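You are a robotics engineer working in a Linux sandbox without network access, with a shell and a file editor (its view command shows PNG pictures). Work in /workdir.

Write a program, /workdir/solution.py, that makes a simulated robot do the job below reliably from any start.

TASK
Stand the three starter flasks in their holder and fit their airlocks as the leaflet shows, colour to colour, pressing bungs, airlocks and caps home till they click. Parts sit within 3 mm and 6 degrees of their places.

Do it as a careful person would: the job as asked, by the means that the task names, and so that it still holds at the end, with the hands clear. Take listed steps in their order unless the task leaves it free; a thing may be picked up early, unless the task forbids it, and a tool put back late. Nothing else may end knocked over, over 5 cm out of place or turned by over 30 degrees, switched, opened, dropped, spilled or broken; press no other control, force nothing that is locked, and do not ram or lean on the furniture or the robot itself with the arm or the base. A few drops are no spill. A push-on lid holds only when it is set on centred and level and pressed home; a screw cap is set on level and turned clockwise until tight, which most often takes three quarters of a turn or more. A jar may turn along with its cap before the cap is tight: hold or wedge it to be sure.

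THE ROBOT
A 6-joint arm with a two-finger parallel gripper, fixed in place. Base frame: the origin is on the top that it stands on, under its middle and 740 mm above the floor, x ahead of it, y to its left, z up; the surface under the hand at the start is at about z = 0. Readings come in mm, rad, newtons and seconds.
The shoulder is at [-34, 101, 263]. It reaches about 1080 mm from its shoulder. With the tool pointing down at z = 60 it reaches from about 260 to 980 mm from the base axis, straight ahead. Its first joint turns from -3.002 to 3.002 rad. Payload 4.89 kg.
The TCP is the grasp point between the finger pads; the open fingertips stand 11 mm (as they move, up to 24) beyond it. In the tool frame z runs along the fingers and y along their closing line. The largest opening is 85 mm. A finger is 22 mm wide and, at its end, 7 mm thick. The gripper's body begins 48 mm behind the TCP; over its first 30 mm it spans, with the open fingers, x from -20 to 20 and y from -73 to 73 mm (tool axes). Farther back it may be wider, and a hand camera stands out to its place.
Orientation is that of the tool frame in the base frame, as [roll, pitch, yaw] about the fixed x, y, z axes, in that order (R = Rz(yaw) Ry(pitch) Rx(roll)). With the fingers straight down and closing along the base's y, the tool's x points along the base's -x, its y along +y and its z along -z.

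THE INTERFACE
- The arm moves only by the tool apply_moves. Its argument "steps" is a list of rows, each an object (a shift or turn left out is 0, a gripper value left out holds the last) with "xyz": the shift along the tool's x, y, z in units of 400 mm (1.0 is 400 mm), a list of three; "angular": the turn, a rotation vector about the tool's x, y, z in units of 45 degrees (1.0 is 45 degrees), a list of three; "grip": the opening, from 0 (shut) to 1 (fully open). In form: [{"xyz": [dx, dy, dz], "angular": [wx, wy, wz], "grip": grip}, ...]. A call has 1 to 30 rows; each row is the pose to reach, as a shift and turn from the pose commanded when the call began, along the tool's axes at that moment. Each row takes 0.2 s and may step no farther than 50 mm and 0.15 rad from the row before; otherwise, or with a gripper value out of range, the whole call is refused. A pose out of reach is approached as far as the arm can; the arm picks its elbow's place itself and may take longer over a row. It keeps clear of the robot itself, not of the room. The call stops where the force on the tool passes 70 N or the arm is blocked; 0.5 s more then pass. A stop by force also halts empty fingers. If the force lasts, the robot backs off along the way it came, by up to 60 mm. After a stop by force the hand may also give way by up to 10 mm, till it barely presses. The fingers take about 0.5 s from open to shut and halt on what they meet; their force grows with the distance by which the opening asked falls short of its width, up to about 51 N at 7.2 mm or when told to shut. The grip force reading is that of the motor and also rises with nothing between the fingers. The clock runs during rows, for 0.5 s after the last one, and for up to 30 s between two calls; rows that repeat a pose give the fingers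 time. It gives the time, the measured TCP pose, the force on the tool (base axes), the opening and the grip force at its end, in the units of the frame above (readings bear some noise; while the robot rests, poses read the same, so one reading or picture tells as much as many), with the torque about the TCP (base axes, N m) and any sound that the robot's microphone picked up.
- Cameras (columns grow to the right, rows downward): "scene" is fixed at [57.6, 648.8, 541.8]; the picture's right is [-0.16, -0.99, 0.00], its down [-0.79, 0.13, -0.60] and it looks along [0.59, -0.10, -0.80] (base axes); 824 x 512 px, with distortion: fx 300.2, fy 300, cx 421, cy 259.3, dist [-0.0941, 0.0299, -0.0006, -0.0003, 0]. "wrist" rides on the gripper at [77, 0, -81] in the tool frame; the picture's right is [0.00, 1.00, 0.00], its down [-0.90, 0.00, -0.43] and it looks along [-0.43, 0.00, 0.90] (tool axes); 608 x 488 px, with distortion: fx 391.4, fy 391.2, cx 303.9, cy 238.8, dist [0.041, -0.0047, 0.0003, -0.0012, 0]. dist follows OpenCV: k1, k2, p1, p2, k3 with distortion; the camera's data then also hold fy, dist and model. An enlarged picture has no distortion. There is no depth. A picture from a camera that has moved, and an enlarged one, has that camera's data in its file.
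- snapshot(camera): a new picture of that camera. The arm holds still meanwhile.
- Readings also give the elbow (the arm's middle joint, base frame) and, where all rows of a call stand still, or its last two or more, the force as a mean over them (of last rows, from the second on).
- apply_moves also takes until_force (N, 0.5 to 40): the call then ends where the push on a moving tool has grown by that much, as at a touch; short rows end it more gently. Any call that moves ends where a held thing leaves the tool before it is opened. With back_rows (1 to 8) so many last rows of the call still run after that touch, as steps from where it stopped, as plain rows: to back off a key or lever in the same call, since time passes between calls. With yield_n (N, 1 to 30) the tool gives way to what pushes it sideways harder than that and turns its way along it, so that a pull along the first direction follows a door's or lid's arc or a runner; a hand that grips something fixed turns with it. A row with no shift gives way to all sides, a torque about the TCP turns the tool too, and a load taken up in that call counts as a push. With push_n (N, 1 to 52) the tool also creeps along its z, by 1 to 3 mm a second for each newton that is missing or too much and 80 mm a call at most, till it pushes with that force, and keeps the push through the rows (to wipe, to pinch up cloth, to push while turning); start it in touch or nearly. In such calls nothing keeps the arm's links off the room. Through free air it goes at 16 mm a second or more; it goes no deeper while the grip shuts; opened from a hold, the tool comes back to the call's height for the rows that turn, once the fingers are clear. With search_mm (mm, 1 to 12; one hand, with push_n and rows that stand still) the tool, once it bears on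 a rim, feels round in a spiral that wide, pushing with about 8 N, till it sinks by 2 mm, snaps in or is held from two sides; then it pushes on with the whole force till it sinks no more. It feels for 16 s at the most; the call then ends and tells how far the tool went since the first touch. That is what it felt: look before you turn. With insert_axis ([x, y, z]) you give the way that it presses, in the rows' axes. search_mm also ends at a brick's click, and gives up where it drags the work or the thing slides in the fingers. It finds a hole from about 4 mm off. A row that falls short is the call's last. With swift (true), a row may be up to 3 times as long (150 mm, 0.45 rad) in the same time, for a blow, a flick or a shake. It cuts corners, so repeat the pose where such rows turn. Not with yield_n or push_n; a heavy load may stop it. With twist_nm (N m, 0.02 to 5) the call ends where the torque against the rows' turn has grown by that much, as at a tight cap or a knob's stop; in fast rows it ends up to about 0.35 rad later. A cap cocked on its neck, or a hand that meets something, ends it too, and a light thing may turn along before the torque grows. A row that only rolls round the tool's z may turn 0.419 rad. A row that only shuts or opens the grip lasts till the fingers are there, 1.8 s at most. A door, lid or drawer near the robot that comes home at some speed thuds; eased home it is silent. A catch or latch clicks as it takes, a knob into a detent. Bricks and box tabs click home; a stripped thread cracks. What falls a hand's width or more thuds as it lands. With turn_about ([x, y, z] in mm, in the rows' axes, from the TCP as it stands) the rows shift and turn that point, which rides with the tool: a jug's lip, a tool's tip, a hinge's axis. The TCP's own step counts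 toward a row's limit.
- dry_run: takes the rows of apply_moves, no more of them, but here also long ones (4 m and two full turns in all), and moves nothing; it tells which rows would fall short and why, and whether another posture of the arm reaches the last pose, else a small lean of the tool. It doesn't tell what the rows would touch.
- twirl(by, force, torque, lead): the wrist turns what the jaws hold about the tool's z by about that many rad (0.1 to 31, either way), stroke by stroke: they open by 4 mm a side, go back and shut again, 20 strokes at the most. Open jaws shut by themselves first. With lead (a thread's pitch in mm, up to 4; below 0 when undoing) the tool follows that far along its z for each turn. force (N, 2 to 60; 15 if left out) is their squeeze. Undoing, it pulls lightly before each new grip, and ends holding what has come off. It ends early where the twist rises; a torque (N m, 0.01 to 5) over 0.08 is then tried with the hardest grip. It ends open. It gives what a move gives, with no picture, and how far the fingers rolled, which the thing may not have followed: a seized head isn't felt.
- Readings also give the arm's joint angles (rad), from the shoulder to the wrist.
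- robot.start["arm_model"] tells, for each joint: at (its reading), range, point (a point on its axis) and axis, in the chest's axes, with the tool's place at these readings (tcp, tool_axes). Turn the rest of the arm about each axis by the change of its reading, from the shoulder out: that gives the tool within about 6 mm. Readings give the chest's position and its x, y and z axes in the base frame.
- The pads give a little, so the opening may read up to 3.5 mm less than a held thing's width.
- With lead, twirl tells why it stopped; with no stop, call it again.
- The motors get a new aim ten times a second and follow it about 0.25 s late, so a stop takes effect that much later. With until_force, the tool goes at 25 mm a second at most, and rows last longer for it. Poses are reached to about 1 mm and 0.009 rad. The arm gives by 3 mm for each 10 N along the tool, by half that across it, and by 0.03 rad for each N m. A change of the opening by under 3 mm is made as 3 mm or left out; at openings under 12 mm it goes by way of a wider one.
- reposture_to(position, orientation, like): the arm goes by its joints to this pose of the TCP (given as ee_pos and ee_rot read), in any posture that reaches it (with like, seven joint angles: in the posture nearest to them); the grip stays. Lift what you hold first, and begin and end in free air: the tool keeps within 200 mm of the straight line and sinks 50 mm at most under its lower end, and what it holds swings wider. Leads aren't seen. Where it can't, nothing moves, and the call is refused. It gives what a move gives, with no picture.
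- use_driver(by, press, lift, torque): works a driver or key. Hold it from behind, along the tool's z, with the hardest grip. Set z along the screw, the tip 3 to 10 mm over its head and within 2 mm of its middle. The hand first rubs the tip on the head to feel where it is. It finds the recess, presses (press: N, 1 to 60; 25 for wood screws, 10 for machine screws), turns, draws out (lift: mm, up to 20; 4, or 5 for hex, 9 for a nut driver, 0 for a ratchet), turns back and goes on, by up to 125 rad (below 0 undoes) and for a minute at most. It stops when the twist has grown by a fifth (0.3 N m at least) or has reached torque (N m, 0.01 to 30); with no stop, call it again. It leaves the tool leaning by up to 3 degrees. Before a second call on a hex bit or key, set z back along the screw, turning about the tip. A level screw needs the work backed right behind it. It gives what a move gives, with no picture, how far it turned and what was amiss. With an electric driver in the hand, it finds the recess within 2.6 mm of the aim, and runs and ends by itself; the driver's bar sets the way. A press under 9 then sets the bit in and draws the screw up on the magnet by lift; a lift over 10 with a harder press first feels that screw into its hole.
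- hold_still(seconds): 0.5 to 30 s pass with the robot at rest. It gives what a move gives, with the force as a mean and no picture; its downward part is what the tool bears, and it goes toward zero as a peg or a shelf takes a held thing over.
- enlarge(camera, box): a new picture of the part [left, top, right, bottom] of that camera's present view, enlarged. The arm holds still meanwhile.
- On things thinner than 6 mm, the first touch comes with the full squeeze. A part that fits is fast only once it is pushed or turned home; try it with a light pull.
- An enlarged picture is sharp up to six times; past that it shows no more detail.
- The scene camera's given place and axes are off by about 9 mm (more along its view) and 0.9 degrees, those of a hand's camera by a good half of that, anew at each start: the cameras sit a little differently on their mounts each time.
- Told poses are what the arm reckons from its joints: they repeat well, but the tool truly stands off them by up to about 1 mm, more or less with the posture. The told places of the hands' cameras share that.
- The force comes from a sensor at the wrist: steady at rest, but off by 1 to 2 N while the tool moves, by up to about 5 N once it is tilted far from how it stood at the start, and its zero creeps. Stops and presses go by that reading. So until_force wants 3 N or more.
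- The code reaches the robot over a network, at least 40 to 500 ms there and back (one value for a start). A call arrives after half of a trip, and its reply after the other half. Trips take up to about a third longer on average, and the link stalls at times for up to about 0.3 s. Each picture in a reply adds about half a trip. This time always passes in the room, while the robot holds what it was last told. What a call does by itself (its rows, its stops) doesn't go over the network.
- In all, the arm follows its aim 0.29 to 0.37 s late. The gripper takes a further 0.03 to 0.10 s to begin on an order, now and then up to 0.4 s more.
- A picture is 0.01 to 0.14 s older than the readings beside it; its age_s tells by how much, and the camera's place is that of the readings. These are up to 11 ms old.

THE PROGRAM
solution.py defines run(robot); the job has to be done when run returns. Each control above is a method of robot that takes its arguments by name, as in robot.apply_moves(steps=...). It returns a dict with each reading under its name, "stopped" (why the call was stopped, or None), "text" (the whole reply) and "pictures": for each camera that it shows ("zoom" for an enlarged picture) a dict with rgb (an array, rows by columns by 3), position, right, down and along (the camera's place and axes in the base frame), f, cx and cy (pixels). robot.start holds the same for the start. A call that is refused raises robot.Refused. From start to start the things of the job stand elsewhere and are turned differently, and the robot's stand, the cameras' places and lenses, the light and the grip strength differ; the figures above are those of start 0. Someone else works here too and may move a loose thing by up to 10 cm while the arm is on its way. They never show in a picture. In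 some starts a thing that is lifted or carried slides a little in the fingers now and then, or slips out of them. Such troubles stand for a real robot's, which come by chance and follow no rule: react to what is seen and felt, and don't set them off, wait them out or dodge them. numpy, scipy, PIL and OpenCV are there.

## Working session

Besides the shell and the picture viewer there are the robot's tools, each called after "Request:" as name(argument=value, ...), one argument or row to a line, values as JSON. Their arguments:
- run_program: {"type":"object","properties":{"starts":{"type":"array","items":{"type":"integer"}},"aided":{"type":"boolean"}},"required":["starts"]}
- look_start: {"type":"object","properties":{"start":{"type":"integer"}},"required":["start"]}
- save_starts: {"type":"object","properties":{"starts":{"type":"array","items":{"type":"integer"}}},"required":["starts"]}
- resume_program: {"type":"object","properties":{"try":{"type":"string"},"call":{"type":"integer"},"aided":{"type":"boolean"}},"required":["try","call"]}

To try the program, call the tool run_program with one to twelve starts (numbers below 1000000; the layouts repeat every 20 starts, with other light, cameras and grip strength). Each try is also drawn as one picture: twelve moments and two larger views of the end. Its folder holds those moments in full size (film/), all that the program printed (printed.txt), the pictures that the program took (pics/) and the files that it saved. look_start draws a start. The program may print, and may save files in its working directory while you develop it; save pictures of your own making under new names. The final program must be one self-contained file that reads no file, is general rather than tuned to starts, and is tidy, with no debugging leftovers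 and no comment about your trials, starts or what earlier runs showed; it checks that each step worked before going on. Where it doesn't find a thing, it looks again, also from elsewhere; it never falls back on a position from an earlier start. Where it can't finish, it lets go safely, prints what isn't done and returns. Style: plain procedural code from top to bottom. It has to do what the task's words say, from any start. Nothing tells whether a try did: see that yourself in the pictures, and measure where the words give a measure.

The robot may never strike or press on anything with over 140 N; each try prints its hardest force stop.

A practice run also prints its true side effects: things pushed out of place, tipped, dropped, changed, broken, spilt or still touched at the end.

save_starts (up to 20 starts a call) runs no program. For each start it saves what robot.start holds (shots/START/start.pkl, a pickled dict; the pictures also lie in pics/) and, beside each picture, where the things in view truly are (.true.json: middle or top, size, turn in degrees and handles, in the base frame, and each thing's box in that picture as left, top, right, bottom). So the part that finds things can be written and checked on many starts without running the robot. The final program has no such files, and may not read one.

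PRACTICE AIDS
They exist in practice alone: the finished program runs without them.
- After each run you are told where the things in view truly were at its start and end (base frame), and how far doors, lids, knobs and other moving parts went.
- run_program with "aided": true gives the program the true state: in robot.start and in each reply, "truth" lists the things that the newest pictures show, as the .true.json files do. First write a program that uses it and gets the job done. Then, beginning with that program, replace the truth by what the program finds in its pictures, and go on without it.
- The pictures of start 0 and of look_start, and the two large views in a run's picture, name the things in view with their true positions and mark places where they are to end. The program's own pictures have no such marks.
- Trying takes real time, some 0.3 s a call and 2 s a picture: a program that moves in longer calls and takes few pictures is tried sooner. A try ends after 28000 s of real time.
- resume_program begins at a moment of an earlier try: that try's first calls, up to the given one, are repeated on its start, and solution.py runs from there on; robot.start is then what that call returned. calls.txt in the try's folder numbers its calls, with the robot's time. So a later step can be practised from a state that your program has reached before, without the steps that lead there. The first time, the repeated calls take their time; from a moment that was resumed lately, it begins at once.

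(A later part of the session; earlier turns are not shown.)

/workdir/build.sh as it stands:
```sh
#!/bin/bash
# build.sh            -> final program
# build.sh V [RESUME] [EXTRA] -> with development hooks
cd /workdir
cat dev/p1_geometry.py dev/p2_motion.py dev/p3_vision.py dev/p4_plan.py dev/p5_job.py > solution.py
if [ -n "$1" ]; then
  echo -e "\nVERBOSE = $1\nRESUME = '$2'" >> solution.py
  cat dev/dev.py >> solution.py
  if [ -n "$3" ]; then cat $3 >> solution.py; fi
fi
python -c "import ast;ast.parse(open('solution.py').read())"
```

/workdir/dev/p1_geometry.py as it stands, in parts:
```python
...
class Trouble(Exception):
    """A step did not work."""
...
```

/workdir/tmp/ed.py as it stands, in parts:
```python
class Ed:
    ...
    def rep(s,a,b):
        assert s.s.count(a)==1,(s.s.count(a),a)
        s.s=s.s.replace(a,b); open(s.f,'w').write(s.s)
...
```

```bash
cd /workdir; cat dev/p5_job.py
```

```text
# ---------------------------------------------------------------- looking about

# Places on the bench, in the holder's axes, whose views together cover it.
BENCH_VIEWS = ((-240, -130), (30, -140), (300, -130), (300, 210), (30, 130), (-240, 210))
SEEN = 0.3  # the least likeness of a part that is where it is thought to be


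def view(target, distance, earlier=()):
    """A list with a picture of a place, taken from another side than the earlier ones; empty if there is no way."""
    try:
        travel(*viewpoint(target, distance, [unit(camera(pic)[0] - target) for pic in earlier]))
    except Trouble:
        return []
    return [take_picture()]


def view_bench(earlier=()):
    places = [to_world(S.holder, (x, y, 0)) for x, y in BENCH_VIEWS]
    pics = []
    while places:
        nearest = int(np.argmin([np.linalg.norm(place - S.p) for place in places]))
        pics += view(places.pop(nearest), 480, earlier)
    return pics


def locate_holder():
    """Find the holder from afar, with either camera and from ever higher up, and then from close by."""
    for attempt in range(6):
        name = ("scene", "wrist")[attempt % 2]
        slide(np.r_[S.p[:2], max(S.p[2], 360 + 20 * attempt)], step=ROW_MM)
        far = classify(prepare(S.robot.snapshot(camera=name)["pictures"][name], name == "wrist"), S.cast)
        fit, S.holder = find_holder([far])
        if fit > 0.1:
            adjust([far], [on_table(S.holder)], (4, 3, 2))
            close = view(S.holder["o"], 480) or view(S.holder["o"], 360)
            fit, S.holder = find_holder(close or [far], cell=5.0)
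            if fit > 0.25:
                adjust(close or [far], [on_table(S.holder, 20)], (14, 8, 4) if close else (4, 3, 2))
                return close
    raise Trouble("the holder was not found")


def survey():
    """Find the holder, the parts and the fixtures, and how the camera sits on the hand."""
    close = locate_holder()
    S.doubt = 15.0
    wide = view_bench()
    for _ in range(2):
        close += view(S.holder["o"], 340, close)
    pics = wide + close
    table = top_view(pics, [chroma(pic) for pic in pics], to_world(S.holder, grid_of((-380, -300), (400, 180), 0, 10.0)))
    S.cast = np.median(table.reshape(-1, 2), 0) - TABLE_CHROMA
    for pic in pics:
        classify(pic, S.cast)
    adjust(pics, [on_table(S.holder)], (14, 10, 6, 3, 2), calibrate=True)
    S.mount_slack = 2.0
    find_fixtures(pics)
    S.parts = [dict(new_thing(kind, colour, S.holder["o"], np.eye(3)), state="lost", failures=0)
               for kind in ("flask", "bung", "cap", "airlock", "bell") for colour in COLOURS]
    found = [part for part in S.parts if find_part(pics, part)]
    adjust(pics, [on_table(S.holder)] + [at_rest(part) for part in found], (4, 3, 2), calibrate=True)
    if len(found) < len(S.parts):
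        pics += view_bench(wide)
        for part in S.parts:
            if part["state"] == "lost":
                find_part(pics, part)
    S.keep_out, S.doubt = BENCH_GEAR, 0.0


def search(part, fallen=True):
    """Look for a part round the place where it was, on its seat if it was over that, and then all over the bench."""
    last, part["state"] = middle_of(part), "lost"
    pics = []
    for distance in (400, 340, 440):
        pics += view(last * (1, 1, 0), distance, pics)
        if len(pics) > 1 and find_part(pics, part, last, fallen):
            return
    if np.linalg.norm(to_local(seat_of(part), last)[:2]) < 50 and find_on_seat(part):
        return
    if not find_part(view_bench(pics) + pics, part, None, True):
        raise Trouble("it was not found")


def shows_bell(pics, seat):
    """Whether the bright top of a bell shows inside an airlock."""
    light = [[sample(pic["light"], project(pic, to_world(seat, circle(r, length_of(seat), 24)))[None]) for pic in pics]
             for r in (5, 15)]
    return np.median(light[0]) > 1.15 * np.median(light[1])


def find_on_seat(part):
    """See whether a part has dropped onto its own seat."""
    if part["kind"] == "flask" or part_named(STEPS[STEPS.index(part["kind"]) - 1], part["colour"])["state"] != "fitted":
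        return False
    seat = seat_of(part)
    pics = view(on_axis(seat, length_of(seat)), 240)
    if part["kind"] == "bell":
        part.update(seat, state="fitted" if pics and shows_bell(pics, seat) else "lost")
    elif pics:
        pics += view(middle_of(seat), 240, pics)
        part.update(seat, o=on_axis(seat, ENTRY[part["kind"]] / 2), state="seated")
        adjust(pics, [freedom([part], part["o"], seat["R"], (1, 1, 6), (0.05, 0.05, 0))], (16, 8, 4, 2))
        if weigh(*likeness(pics, part)) < SEEN:
            part["state"] = "lost"
    return part["state"] != "lost"


def look_again(part):
    """Measure a loose part in a new picture; gives how far it was from where it was thought to be."""
    pics, before = [take_picture()], dict(part)
    adjust(pics, [at_rest(part)], (12, 6, 3, 2))
    if weigh(*likeness(pics, part)) < SEEN:
        part.update(before)
        if not find_part(pics, part, middle_of(part)):
            search(part, False)
            return np.inf
    return max(np.linalg.norm(on_axis(part, h) - on_axis(before, h)) for h in (0, length_of(part)))


def measure_column(pics, colour, lean=0.003):
    parts = column(colour)
    adjust(pics, [freedom(parts, parts[0]["o"], np.eye(3), (0.7, 0.7, 0.2), (lean, lean, 0))], (8, 4, 2, 2))


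def look_at_load(part, goal):
    """Measure in one picture how the held part sits in the fingers and where the things stand that it goes into.

    That it has slid down or swung between the fingers is believed only where this fits the picture clearly better."""
    pics, start, grip = [take_picture()], dict(part), on_axis(part, S.grasp["height"])
    swung = 0.95 if S.grasp["tries"] > 1 else 0.77
    fits = []
    for drop, swing, belief in ((0, 0, 1), (5, 0, 0.92), (10, 0, 0.92), (2, 0.14, swung), (2, -0.14, swung)):
        pivot, twist, shift = grip - drop * UP, turn(swing * S.R[:, 1]), 3 if drop else 1.5
        part.update(o=pivot + twist @ (start["o"] - grip), R=twist @ start["R"])
        group = freedom([part], pivot, S.R, (shift, 0.5, shift), (0.005, 0.06 if swing else 0.005, 0.005))
        fits.append((belief * (adjust(pics, [group], (12, 6, 3, 2))[0] + 20), dict(part)))
    part.update(max(fits, key=lambda fit: fit[0])[1])
    S.grasp.update(o=(part["o"] - S.p) @ S.R, R=S.R.T @ part["R"])
    if goal["state"] == "fitted" and part["kind"] != "flask":
        measure_column(pics, part["colour"])


# ---------------------------------------------------------------- handling

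GIVE = np.array([0.2, 0.2, 0.4])  # mm for each N, along the tool's axes
ENTRY = {"flask": 16.0, "bung": 20.0, "airlock": 28.0, "bell": 31.0, "cap": 9.0}  # how far a part goes into or over its seat
PLAY = {"bung": 2.0, "airlock": 1.1, "cap": 0.9}  # how far off its seat a part still finds its way
PRESS = {"flask": 20.0, "bung": 62.0, "airlock": 62.0, "cap": 62.0}


def fills_hand(grasp):
    return max(grasp["width"] - 12, 4) < S.width < grasp["width"] + 5


def check_hold():
    if not fills_hand(S.grasp):
        raise Trouble("it slipped from the fingers")


def back_off():
    """Leave the close quarters that the hand has gone into."""
    way, S.way_out = S.way_out, None
    if way is not None:
        slide(S.aim_p + way, step=17)


def pick_up(part, goals):
    """Take a part in a grasp that suits one of the goals; gives that goal."""
    for _ in range(6):
        plan = plan_move(part, goals)
        if plan is None:
            raise Trouble("there is no room to take it")
        grasp, pick, goal = plan
        p, R = hand_pose(part, grasp, pick["spin"])
        S.opening = pick["opening"]
        travel(p + pick["away"], R)
        if look_again(part) < 5:
            break
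    else:
        raise Trouble("it is not where it was seen")
    p, R = hand_pose(part, grasp, pick["spin"])
    steer(p + 0.5 * pick["away"], R, step=18)
    S.way_out = pick["away"]
    if not steer(p, R, until_force=8):
        raise Trouble("the fingers met something")
    set_opening(0)
    if not fills_hand(grasp):
        set_opening(pick["opening"])
        raise Trouble("the fingers did not take it")
    S.grasp = dict(grasp, o=grasp["o"] + (p - S.p) @ S.R * (1, 0, 1), tries=0)
    S.held, S.way_out, part["state"] = part, HOVER * pick["out"], "held"
    back_off()
    check_hold()
    return goal


def bring(pose, *heights, **options):
    """Take the held part straight to one height over a pose after the other, with the least turn of the hand."""
    R = align(axis_of(S.held), axis_of(pose)) @ S.R
    out = axis_of(pose) if pose["state"] == "fitted" else UP
    poses = [(S.aim_p, S.aim_R)]
    for height in heights:
        p = pose["o"] + height * out - R @ S.grasp["o"]
        poses += straight(*poses[-1], p + S.aim_p - S.p, R @ S.R.T @ S.aim_R, 20)
    return send(poses[1:], **options)


def carry(part, goal):
    """Bring the held part over its goal, true to it by sight; gives the pose at which to let go, and the way off."""
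    S.grasp["tries"] += 1
    for _ in range(4):
        pose = release_pose(S.grasp, seat_of(part) if goal["state"] == "fitted" else goal)
        place = plan_reach(part, pose, S.grasp)
        if place is None:
            raise Trouble("there is no room to put it down")
        p, R = hand_pose(pose, S.grasp, place["spin"])
        travel(p + HOVER * place["out"], R)
        check_hold()
        before = part["o"]
        look_at_load(part, goal)
        if np.linalg.norm(part["o"] - before) < 5:
            break
    S.way_out = HOVER * place["out"]
    return release_pose(S.grasp, seat_of(part) if goal["state"] == "fitted" else goal), place


def height_over(pose):
    return (S.held["o"] - pose["o"]) @ axis_of(pose)


def push_with(force, axis, rest):
    """Shift the aim so that the tool bears this force along an axis, and none across it."""
    return slide(S.aim_p + S.R @ (GIVE * ((S.force - rest - force * axis) @ S.R)))


def press(most, axis, rest):
    """Press along an axis, harder step by step, till it clicks or the force is reached."""
    for force in np.linspace(0, most, round(most / 8) + 1)[1:]:
        if S.clicked or not push_with(force, axis, rest):
            break


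def feel_in(part, seat):
    """Lower the held part into its seat. Where it meets the rim, try the likeliest spot that is left."""
    entry, play = ENTRY[part["kind"]], PLAY[part["kind"]]
    grid = grid_of((-8, -4), (8.1, 4.1), 0, 1 / 3).reshape(-1, 3)
    chances = np.exp(-np.linalg.norm(grid / (1.5, 0.8, 1), axis=1))  # the fingers hold it truest along their closing line
    nearby = np.exp(-(np.linalg.norm(grid[:, None] - grid, axis=-1) / play) ** 4)
    spots = seat["o"] + grid[:, :2] @ [np.cross(S.R[:, 1], axis_of(seat)), S.R[:, 1]]
    for _ in range(22):
        spot = dict(seat, o=spots[np.argmax(nearby @ chances)])
        bring(spot, height_over(seat) + 1.5, height_over(seat) + 1, -6, until_force=5)
        check_hold()
        if S.clicked or height_over(seat) < entry - 4:
            return
        if height_over(seat) > entry + 6:
            break
        chances *= 1 - 0.9 * nearby[np.linalg.norm(spots - part["o"], axis=1).argmin()]
    raise Trouble("it did not go in")


def settle(seat):
    """A flask has sixteen flats and sinks deepest at one turn for each: set it down at several turns to find that."""
    axis, pivot, p, R = axis_of(seat), S.held["o"], S.aim_p, S.aim_R

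    def height_at(spin):
        twist = turn(spin * axis)
        turned, lifted = pivot + twist @ (p - pivot), S.aim_p + 20 * axis
        send([(lifted, S.aim_R)] * 2 + straight(lifted, S.aim_R, turned + 20 * axis, twist @ R, 20)
             + [(turned + height * axis, twist @ R) for height in (20, 12, 6, 0, 0)])
        check_hold()
        return height_over(seat)

    spins = np.array([-3, -1, 1, 3]) * np.pi / 64
    heights = np.array([height_at(spin) for spin in spins])
    height_at(np.angle(-heights @ np.exp(16j * spins)) / 16)


def let_go(place):
    """Open the fingers and draw back."""
    S.held["state"] = "loose"
    S.held = S.grasp = None
    set_opening(place["opening"])
    S.way_out = place["away"]
    back_off()


def check_column(part):
    """See that a part stands where it belongs, on a flask that stands in its pocket."""
    kind, part["state"] = part["kind"], "fitted"
    pics = [take_picture()]
    measure_column(pics, part["colour"], 0.03 if kind in ("flask", "bung") else 0.003)
    if kind == "flask":
        floor = POCKET_FLOOR + CONES["flask"][0][1] * angle_between(axis_of(part), UP)  # a leaning one stands on its edge
        off = to_local(S.holder, part["o"]) - (pocket_x(part["colour"]), 0, floor)
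        if np.linalg.norm(off) > 6 or angle_between(axis_of(part), UP) > 0.13:
            part["state"] = "loose"
            raise Trouble("it does not stand well in its pocket")
        part["o"][2] = floor
    if not (shows_bell(pics, part) if kind == "bell" else colour_shown(pics[0], part) > 0.2):
        part["state"] = "loose"
        raise Trouble("it is not to be seen in its place")


def fit(part):
    """Take a part to its seat, press it home and check it."""
    kind = part["kind"]
    if S.held is None:
        pick_up(part, [seat_of(part)])
    seat, place = carry(part, seat_of(part))
    bring(seat, ENTRY[kind] + 5)
    rest, S.clicked = S.force, False
    if kind == "bell":
        if bring(seat, ENTRY[kind] + 4, 1, until_force=4):
            bring(seat, 0, until_force=4)
    elif kind == "flask":
        bring(seat, ENTRY[kind] + 4, -6, until_force=5)
        press(PRESS[kind], axis_of(seat), rest)
        settle(seat)
    else:
        feel_in(part, seat)
        press(PRESS[kind], axis_of(seat), rest)
    if kind != "bell":
        push_with(1, axis_of(seat), rest)
    check_hold()
    if kind in ("flask", "bell") and height_over(seat) > 4:
        raise Trouble("it did not go in")
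    let_go(place)
    if kind != "flask":
        part.update(seat_of(part), state="seated")
    if kind in ("flask", "bell") or S.clicked:
        check_column(part)


def press_down(part):
    """Press a part that rests on its seat home with the fingertips."""
    seat = seat_of(part)
    pushes = grasps_for(part, [(length_of(part), 0, (0, 12, 24, 36, 48), 0)])
    ways = [(push, way) for push in pushes if (way := plan_reach(part, seat, push))]
    if not ways:
        raise Trouble("there is no room to press it")
    push, way = min(ways, key=lambda pair: pair[0]["cost"] + pair[1]["cost"])
    p, R = hand_pose(seat, push, way["spin"])
    S.opening = 25.0
    travel(p + HOVER * axis_of(seat), R)
    rest, S.clicked, S.way_out = S.force, False, way["away"]
    steer(p - 5 * axis_of(seat), R, until_force=5)
    press(PRESS[part["kind"]], axis_of(seat), rest)
    slide(S.p + 6 * axis_of(seat))
    back_off()
    if not S.clicked:
        raise Trouble("it did not click")
    part.update(seat)
    check_column(part)


def move_aside(part):
    """Put a part down on a free spot of the table."""
    spots = free_spots(part)
    if S.held is None:
        spots = [pick_up(part, spots)]
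    spot, place = carry(part, next((spot for spot in spots if plan_reach(part, spot, S.grasp)), spots[0]))
    bring(spot, 12)
    bring(spot, -6, until_force=4)
    check_hold()
    let_go(place)
    part.update(spot)
    look_again(part)


def make_room(part):
    """Move a part aside if that is easy, and else the nearest loose one that can be taken."""
    part["failures"] += 1
    gaps = [(distance_to(part, to_world(other, skin(other))).min(), other) for other in S.parts
            if other["state"] == "loose" and other is not part]
    neighbours = [(other, np.inf) for gap, other in sorted(gaps, key=lambda pair: pair[0]) if gap < 70]
    for other, most in [(part, 140)] + neighbours + [(part, np.inf)]:
        if plan_move(other, free_spots(other), most) is not None:
            return move_aside(other)
    raise Trouble("there is no room to take it")


def recover(part):
    """After a step has failed, get the hand clear; a part that it doesn't hold has to be looked for anew."""
    if S.held is not None and not fills_hand(S.grasp):
        part, S.held, S.grasp = S.held, None, None
        S.way_out = 40 * UP
    back_off()
    if S.held is None and part["state"] not in ("seated", "fitted"):
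        part["state"] = "lost"


# ---------------------------------------------------------------- the job

TRIES = 8


def begin(robot):
    S.robot, S.held, S.grasp, S.way_out, S.clicked, S.opening = robot, None, None, None, False, 85.0
    S.fixtures, S.parts, S.faces = [], [], {}
    S.keep_out, S.doubt = BENCH_GEAR + UNSEEN, 35.0  # the doubt about where the wall is
    S.mount, S.mount_slack, S.cast = np.zeros(6), 7.0, np.zeros(2)
    S.random = np.random.default_rng(0)
    note(robot.start)
    S.aim_p, S.aim_R = S.p, S.R
    wrist = robot.start["pictures"]["wrist"]
    S.camera_place = (np.array(wrist["position"]) - S.p) @ S.R
    S.camera_axes = turn(turn_vector(np.array([wrist["right"], wrist["down"], wrist["along"]]) @ S.R))


def given_up(part):
    """Whether this part, or one that goes under it, has failed too often."""
    return any(other["colour"] == part["colour"] and other["state"] != "fitted" and other["failures"] >= TRIES
               and STEPS.index(other["kind"]) <= STEPS.index(part["kind"]) for other in S.parts)


def next_part():
    """The part to fit next: of the first step that isn't done, the one whose seat is farthest off."""
    for kind in STEPS:
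        waiting = [part for part in S.parts if part["kind"] == kind and part["state"] != "fitted" and not given_up(part)]
        if waiting:
            return max(waiting, key=lambda part: (part["state"] in ("held", "seated"), np.linalg.norm(seat_of(part)["o"][:2])))
    return None


def work():
    """Fit one part after the other, and deal with whatever comes between."""
    for _ in range(100):
        part = next_part()
        if part is None and S.held is None or S.held is not None and S.held["failures"] > TRIES + 2:
            return
        lost = [other for other in S.parts if other["state"] == "lost" and not given_up(other)]
        blocking = [other for other in S.parts if other["state"] == "loose" and other["failures"] < TRIES
                    and is_in_the_way(other)]
        if S.held is not None:
            again = S.held is part and not blocking and S.grasp["tries"] < 2 and S.grasp["firm"]
            part, action = S.held, fit if again else move_aside
        elif lost:
            part, action = lost[0], search
        elif part["state"] == "seated":
            action = press_down
        elif blocking:
            part, action = blocking[0], make_room
        else:
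            plan = plan_move(part, [seat_of(part)], np.inf if part["failures"] else 200)
            action = make_room if plan is None or part["failures"] % 4 == 3 else fit
        try:
            action(part)
        except Trouble as trouble:
            print(f"{name_of(part)}: {trouble}")
            part["failures"] += 1
            recover(part)


def finish():
    """Set down whatever is still held, take the hand clear and look the work over."""
    if S.held is not None:
        slide(S.aim_p - (S.held["o"][2] + 40) * UP, until_force=4)
        let_go({"opening": 70, "away": -STAND_OFF * S.R[:, 2]})
    pics = view(on_axis(S.holder, 150), 430)
    if not pics:
        slide(S.aim_p + 100 * UP)
    for colour in COLOURS:
        if pics and column(colour):
            measure_column(pics, colour)
            top = max(column(colour), key=lambda part: part["o"][2])
            if colour_shown(pics[0], top) < 0.2:
                top["state"] = "lost"


def run(robot):
    begin(robot)
    try:
        survey()
        work()
        finish()
    except Trouble as trouble:
        print(f"Stopped: {trouble}.")
    left = [f"{colour} {kind}" for kind in STEPS for colour in COLOURS
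            if not S.parts or part_named(kind, colour)["state"] != "fitted"]
    print("Not done: " + ", ".join(left) if left else "All three flasks stand in the holder with their airlocks fitted.")
```

```bash
cd /workdir; cat dev/dev.py; cat tmp/lib.py; cat tmp/ed.py
```

```text
# ================================================================ development hooks (not part of the final program)
import pickle, time, os, copy
np.set_printoptions(precision=1, suppress=True, linewidth=200)
D = types.SimpleNamespace(calls=0, truth=[], n=0, verbose=VERBOSE)
NAMES = {'flask': 'taped flask', 'bung': 'bung', 'airlock': 'banded airlock', 'bell': 'white airlock bell', 'cap': 'dust cap'}

class Proxy:
    def __init__(self, robot): self.r = robot; self.start = robot.start; self.Refused = robot.Refused
    def __getattr__(self, name):
        def call(**kw):
            D.calls += 1
            reply = getattr(self.r, name)(**kw)
            if reply.get('truth') and name == 'snapshot': D.truth = reply['truth']
            if name == 'snapshot': D.raw = reply['pictures'].get('wrist')
            if 'leant' in reply.get('text', ''): say(0, '  LEANT', D.calls, [l for l in reply['text'].split('\n') if 'leant' in l])
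            return reply
        return call

def state():
    return copy.deepcopy({k: v for k, v in vars(S).items() if k not in ('robot', 'reply', 'faces')})

def true_of(part):
    c = [t for t in D.truth if NAMES[part['kind']] in t['name'] and (part['kind'] == 'bell' or part['colour'] in t['name'])]
    return min(c, key=lambda t: np.linalg.norm(t['centre'] - middle_of(part))) if c else None

def err(part):
    t = true_of(part)
    a = axis_of(part)
    return f"[{name_of(part)} est {middle_of(part)} tilt {np.degrees(np.arccos(min(1, a[2]))):.1f}" + (f" err {middle_of(part) - t['centre']} true tilt {t['tilt']} z {t['foot_top_z']}]" if t else "]")

def wrap(name, before=None, after=None):
    old = globals()[name]
    def new(*a, **k):
        if before: before(*a, **k)
        out = old(*a, **k)
        if after: after(out, *a, **k)
        return out
    globals()[name] = new

def say(level, *a):
    text = ' '.join(str(x) for x in a)
    if level <= D.verbose: print(text)
    with open('full.txt', 'a') as f: f.write(text + '\n')

def on_picture(pic):
    D.n += 1
    os.makedirs('log', exist_ok=True)
    pickle.dump((D.raw, state(), D.truth), open(f'log/p{D.calls:04d}.pkl', 'wb'))

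def checkpoint(tag):
    def f(part, *a):
        os.makedirs('log', exist_ok=True)
        pickle.dump(state(), open(f'log/c{D.calls:04d}.pkl', 'wb'))
        say(1, f"== {tag} {name_of(part)} {part['colour']} call {D.calls} t {S.reply['time']} cpu {time.process_time():.0f}")
    return f

def on_send(ok, poses, **k):
    extra = f" h {S.held['o']}" if S.held is not None else ''
    say(3, f"    {D.calls} t{S.reply['time']} n{len(poses)} {k or ''} p {S.p} off {S.p - S.aim_p} F {S.force} T {np.array(S.reply['torque']).round(2).tolist()} w {S.width}{extra} {S.reply.get('heard') or ''} {(S.reply['stopped'] or '')[:60]}")

def on_plan(plan, part, goals, *a):
    if plan is None: say(2, '  plan: none for', name_of(part)); return
    g, pick, goal = plan
    say(2, f"  plan {name_of(part)}: lean {np.degrees(np.arctan2(-g['R'][0, 2], -g['R'][2, 2])):.0f} lowest {g['lowest']} cost {g['cost']:.0f}+{pick['cost']:.0f} open {pick['opening']} away {pick['away']}")

wrap('take_picture', after=on_picture)
wrap('fit', before=checkpoint('fit'), after=lambda out, part: say(1, '  done', 'clicked' if S.clicked else 'NO CLICK', err(part)))
wrap('move_aside', before=checkpoint('aside'), after=lambda out, part: say(1, '  done', err(part)))
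wrap('send', after=on_send)
wrap('plan_move', after=on_plan)
wrap('look_again', after=lambda out, part: say(2, f'  look {D.calls}: moved {out:.1f}', err(part)))
wrap('look_at_load', before=lambda part, goal: setattr(D, 'g', dict(S.grasp)),
     after=lambda out, part, goal: say(2, f'  load {D.calls}: shift', on_axis(S.grasp, S.grasp['height']) - on_axis(D.g, D.g['height']), 'turn', np.degrees(turn_vector(S.grasp['R'] @ D.g['R'].T)), err(part), *[err(c) for c in column(part['colour'])[-1:]]))
wrap('survey', after=lambda out: say(1, 'survey', S.holder['o'], S.mount[:3], np.degrees(S.mount[3:]), [f['kind'] for f in S.fixtures], 'lost', [name_of(p) for p in S.parts if p['state'] == 'lost']))
wrap('search', before=lambda part, *a: say(1, '  SEARCH', name_of(part), D.calls))

wrap('recover', before=lambda part: say(1, '  RECOVER', name_of(part), D.calls, S.p, S.width))
wrap('press_down', before=checkpoint('press'))
_run = run
def run(robot):
    robot = Proxy(robot)
    if RESUME:
        D.calls = int(RESUME[-8:-4])
        S.robot, S.faces = robot, {}
        vars(S).update(pickle.load(open(RESUME, 'rb')))
        p, R = S.p, S.R
        S.reply = dict(robot.start)
        (experiment if "experiment" in globals() else lambda: (work(), finish()))()
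    else:
        _run(robot)

def on_finish(out):
    for t in D.truth:
        if 'flask' in t['name']:
            c = t['name'].split()[0]
            say(0, 'END', c, 'tilt', t['tilt'], t['foot_top_z'], 'centre in holder', to_local(S.holder, np.array(t['centre'])) - (pocket_x(c), 0, 0), 'est', to_local(S.holder, middle_of(part_named('flask', c))) - (pocket_x(c), 0, 0))
    say(0, 'cpu', round(time.process_time()))
wrap('finish', after=on_finish)

def on_settle(out, seat):
    say(1, '  settled', D.calls, 'height', round(height_over(seat), 2))
wrap('settle', after=on_settle)
import sys,time,pickle,os
os.chdir('/workdir')
for f in ('p1_geometry','p2_motion','p3_vision','p4_plan','p5_job'): exec(compile(open(f'dev/{f}.py').read(),f'dev/{f}.py','exec'))
np.set_printoptions(precision=2,suppress=True,linewidth=200)
def reset():
    S.camera_place=np.array([76.9,-.05,-80.2]); S.camera_axes=np.array([[0,1,0],[-.9027,0,-.4303],[-.4303,0,.9027]])
    S.doubt=0; S.held=S.grasp=None; S.clicked=False; S.opening=85.
    S.fixtures, S.parts, S.faces, S.keep_out = [], [], {}, BENCH_GEAR + UNSEEN
    S.mount, S.mount_slack, S.cast = np.zeros(6), 7.0, np.zeros(2)
    S.random = np.random.default_rng(0)
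PAL=np.array([(0,0,255),(0,255,255),(255,80,0),(255,255,255),(0,120,0),(200,0,200),(0,255,0)],np.uint8)
def overlay(pic,things=None,k=1):
    numbers,faces,looks=draw(pic,known_things() if things is None else things)
    L=cv2.resize(looks[numbers].astype(np.uint8),None,fx=k,fy=k,interpolation=0)
    im=cv2.resize(np.clip(pic['rgb'][:,:,::-1],0,255).astype(np.uint8),None,fx=k,fy=k,interpolation=cv2.INTER_CUBIC)
    e=(cv2.morphologyEx(L,cv2.MORPH_GRADIENT,np.ones((2,2)))>0)
    im[e]=(0,255,0)
    return im
def maps_im(pic):
    return np.clip(pic['maps'][...,:4]@PAL[:4].astype(np.float32)+0.25*pic['rgb'][:,:,::-1],0,255).astype(np.uint8)
def mont(ims,n,path='tmp/a.png',size=None):
    ims=[cv2.resize(i,size) if size else i for i in ims]
    while len(ims)%n: ims.append(np.zeros_like(ims[0]))
    cv2.imwrite(path,np.vstack([np.hstack(ims[i:i+n]) for i in range(0,len(ims),n)]))
S.doubt=0
NAMES={'flask':'taped flask','bung':'bung','airlock':'banded airlock','bell':'bell','cap':'dust cap'}
def true_of(part,T):
    c=[t for t in T if NAMES[part['kind']] in t['name'] and (part['kind']=='bell' or part['colour'] in t['name'])]
    return min(c,key=lambda t:np.linalg.norm(t['centre']-middle_of(part))) if c else None
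def from_truth(T):
    out={}
    for t in T:
        for k,n in NAMES.items():
            if n in t['name'] and (k!='bell' or 'white' in t['name']):
                c=t['name'].split()[0]; c='red' if c=='white' else c
                if k=='airlock':
                    if t['tilt']!=90 or t['centre'][2]!=17: continue
                    a=level(np.radians(t['yaw']-90))
                else:
                    if t['tilt']>0: continue
                    a=UP
                p=new_thing(k,c,np.array(t['centre'])-a*OUTLINE[k][0][-1]/2,align(UP,a)); p['flat']=True
                out[(t['name'],tuple(t['centre']))]=p
    return list(out.values())
def load_run(run):
    reset(); L=pickle.load(open(f'runs/{run}/log.pkl','rb')); pics=[]; T=[]
    for tag,raw,S.p,S.R,S.width,tr in L:
        pics.append(prepare(raw,tag!='scene')); T+=tr or []
    fit,S.holder=find_holder(pics[:1]); pics=pics[2:]
    grid=to_world(S.holder,grid_of((-380,-300),(400,180),0,10.))
    S.cast=np.median(top_view(pics,[chroma(p) for p in pics],grid).reshape(-1,2),0)-TABLE_CHROMA
    for p in pics: classify(p,S.cast)
    o=S.holder['o']
    fit,S.holder=find_holder(pics,o[:2]-260,o[:2]+260,4.)
    adjust(pics,[on_table(S.holder)],(14,10,6,3,2),True); S.mount_slack=2
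    return pics,T
def load_pic(run,call):
    raw,st,T=pickle.load(open(f'runs/{run}/log/p{call:04d}.pkl','rb'))
    S.faces={}; vars(S).update(st)
    return classify(prepare(raw,True),S.cast),T
def crop(im,pic,P,half,k):
    c=(project(pic,P)*k).astype(int); h=int(half*k)
    im=cv2.copyMakeBorder(im,h,h,h,h,cv2.BORDER_CONSTANT)
    c=np.clip(c,0,np.array(im.shape[1::-1])-2*h)
    return im[c[1]:c[1]+2*h,c[0]:c[0]+2*h]
def rgb_im(pic,k=1): return cv2.resize(np.clip(pic['rgb'][:,:,::-1],0,255).astype(np.uint8),None,fx=k,fy=k,interpolation=cv2.INTER_CUBIC)
def fine_overlay(pic,things,k=4,reach=None):
    im=rgb_im(pic,k)
    for thing,look,outline,pts in outlines(pic,things):
        cv2.polylines(im,[np.round(((outline+0.5)*k-0.5)*16).astype(np.int32)],True,(0,255,0) if look<BARE else (0,140,0),1,cv2.LINE_AA,4)
    if reach:
        pts,n,off=find_edges(pic,draw(pic,known_things()),things,reach)
        for p in project(pic,pts)+n*off[:,None]: cv2.circle(im,tuple(np.round(((p+0.5)*k-0.5)*16).astype(int).tolist()),24,(255,0,255),-1,cv2.LINE_AA,4)
    return im
def load_zoom(run,call):
    raw,st,T=pickle.load(open(f'runs/{run}/log/z{call:04d}.pkl','rb'))
    S.faces={}; vars(S).update(st)
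    return raw,T
class Ed:
    def __init__(s,f): s.f='/workdir/dev/'+f+'.py'; s.s=open(s.f).read()
    def rep(s,a,b):
        assert s.s.count(a)==1,(s.s.count(a),a)
        s.s=s.s.replace(a,b); open(s.f,'w').write(s.s)
    def between(s,a,b,new):
        i=s.s.index(a); j=s.s.index(b,i) if b else len(s.s)
        s.s=s.s[:i]+new+s.s[j:]; open(s.f,'w').write(s.s)
```

```bash
cd /workdir; python - <<'E'
exec(open('tmp/ed.py').read())
e=Ed('p5_job')
e.rep('''    pics = wide + close
    table =''','''    pics = wide + close
    if len(pics) < 2:
        raise Trouble("the arm could not look over the bench")
    table =''')
E
./build.sh 0
```

```text
(no output)
```

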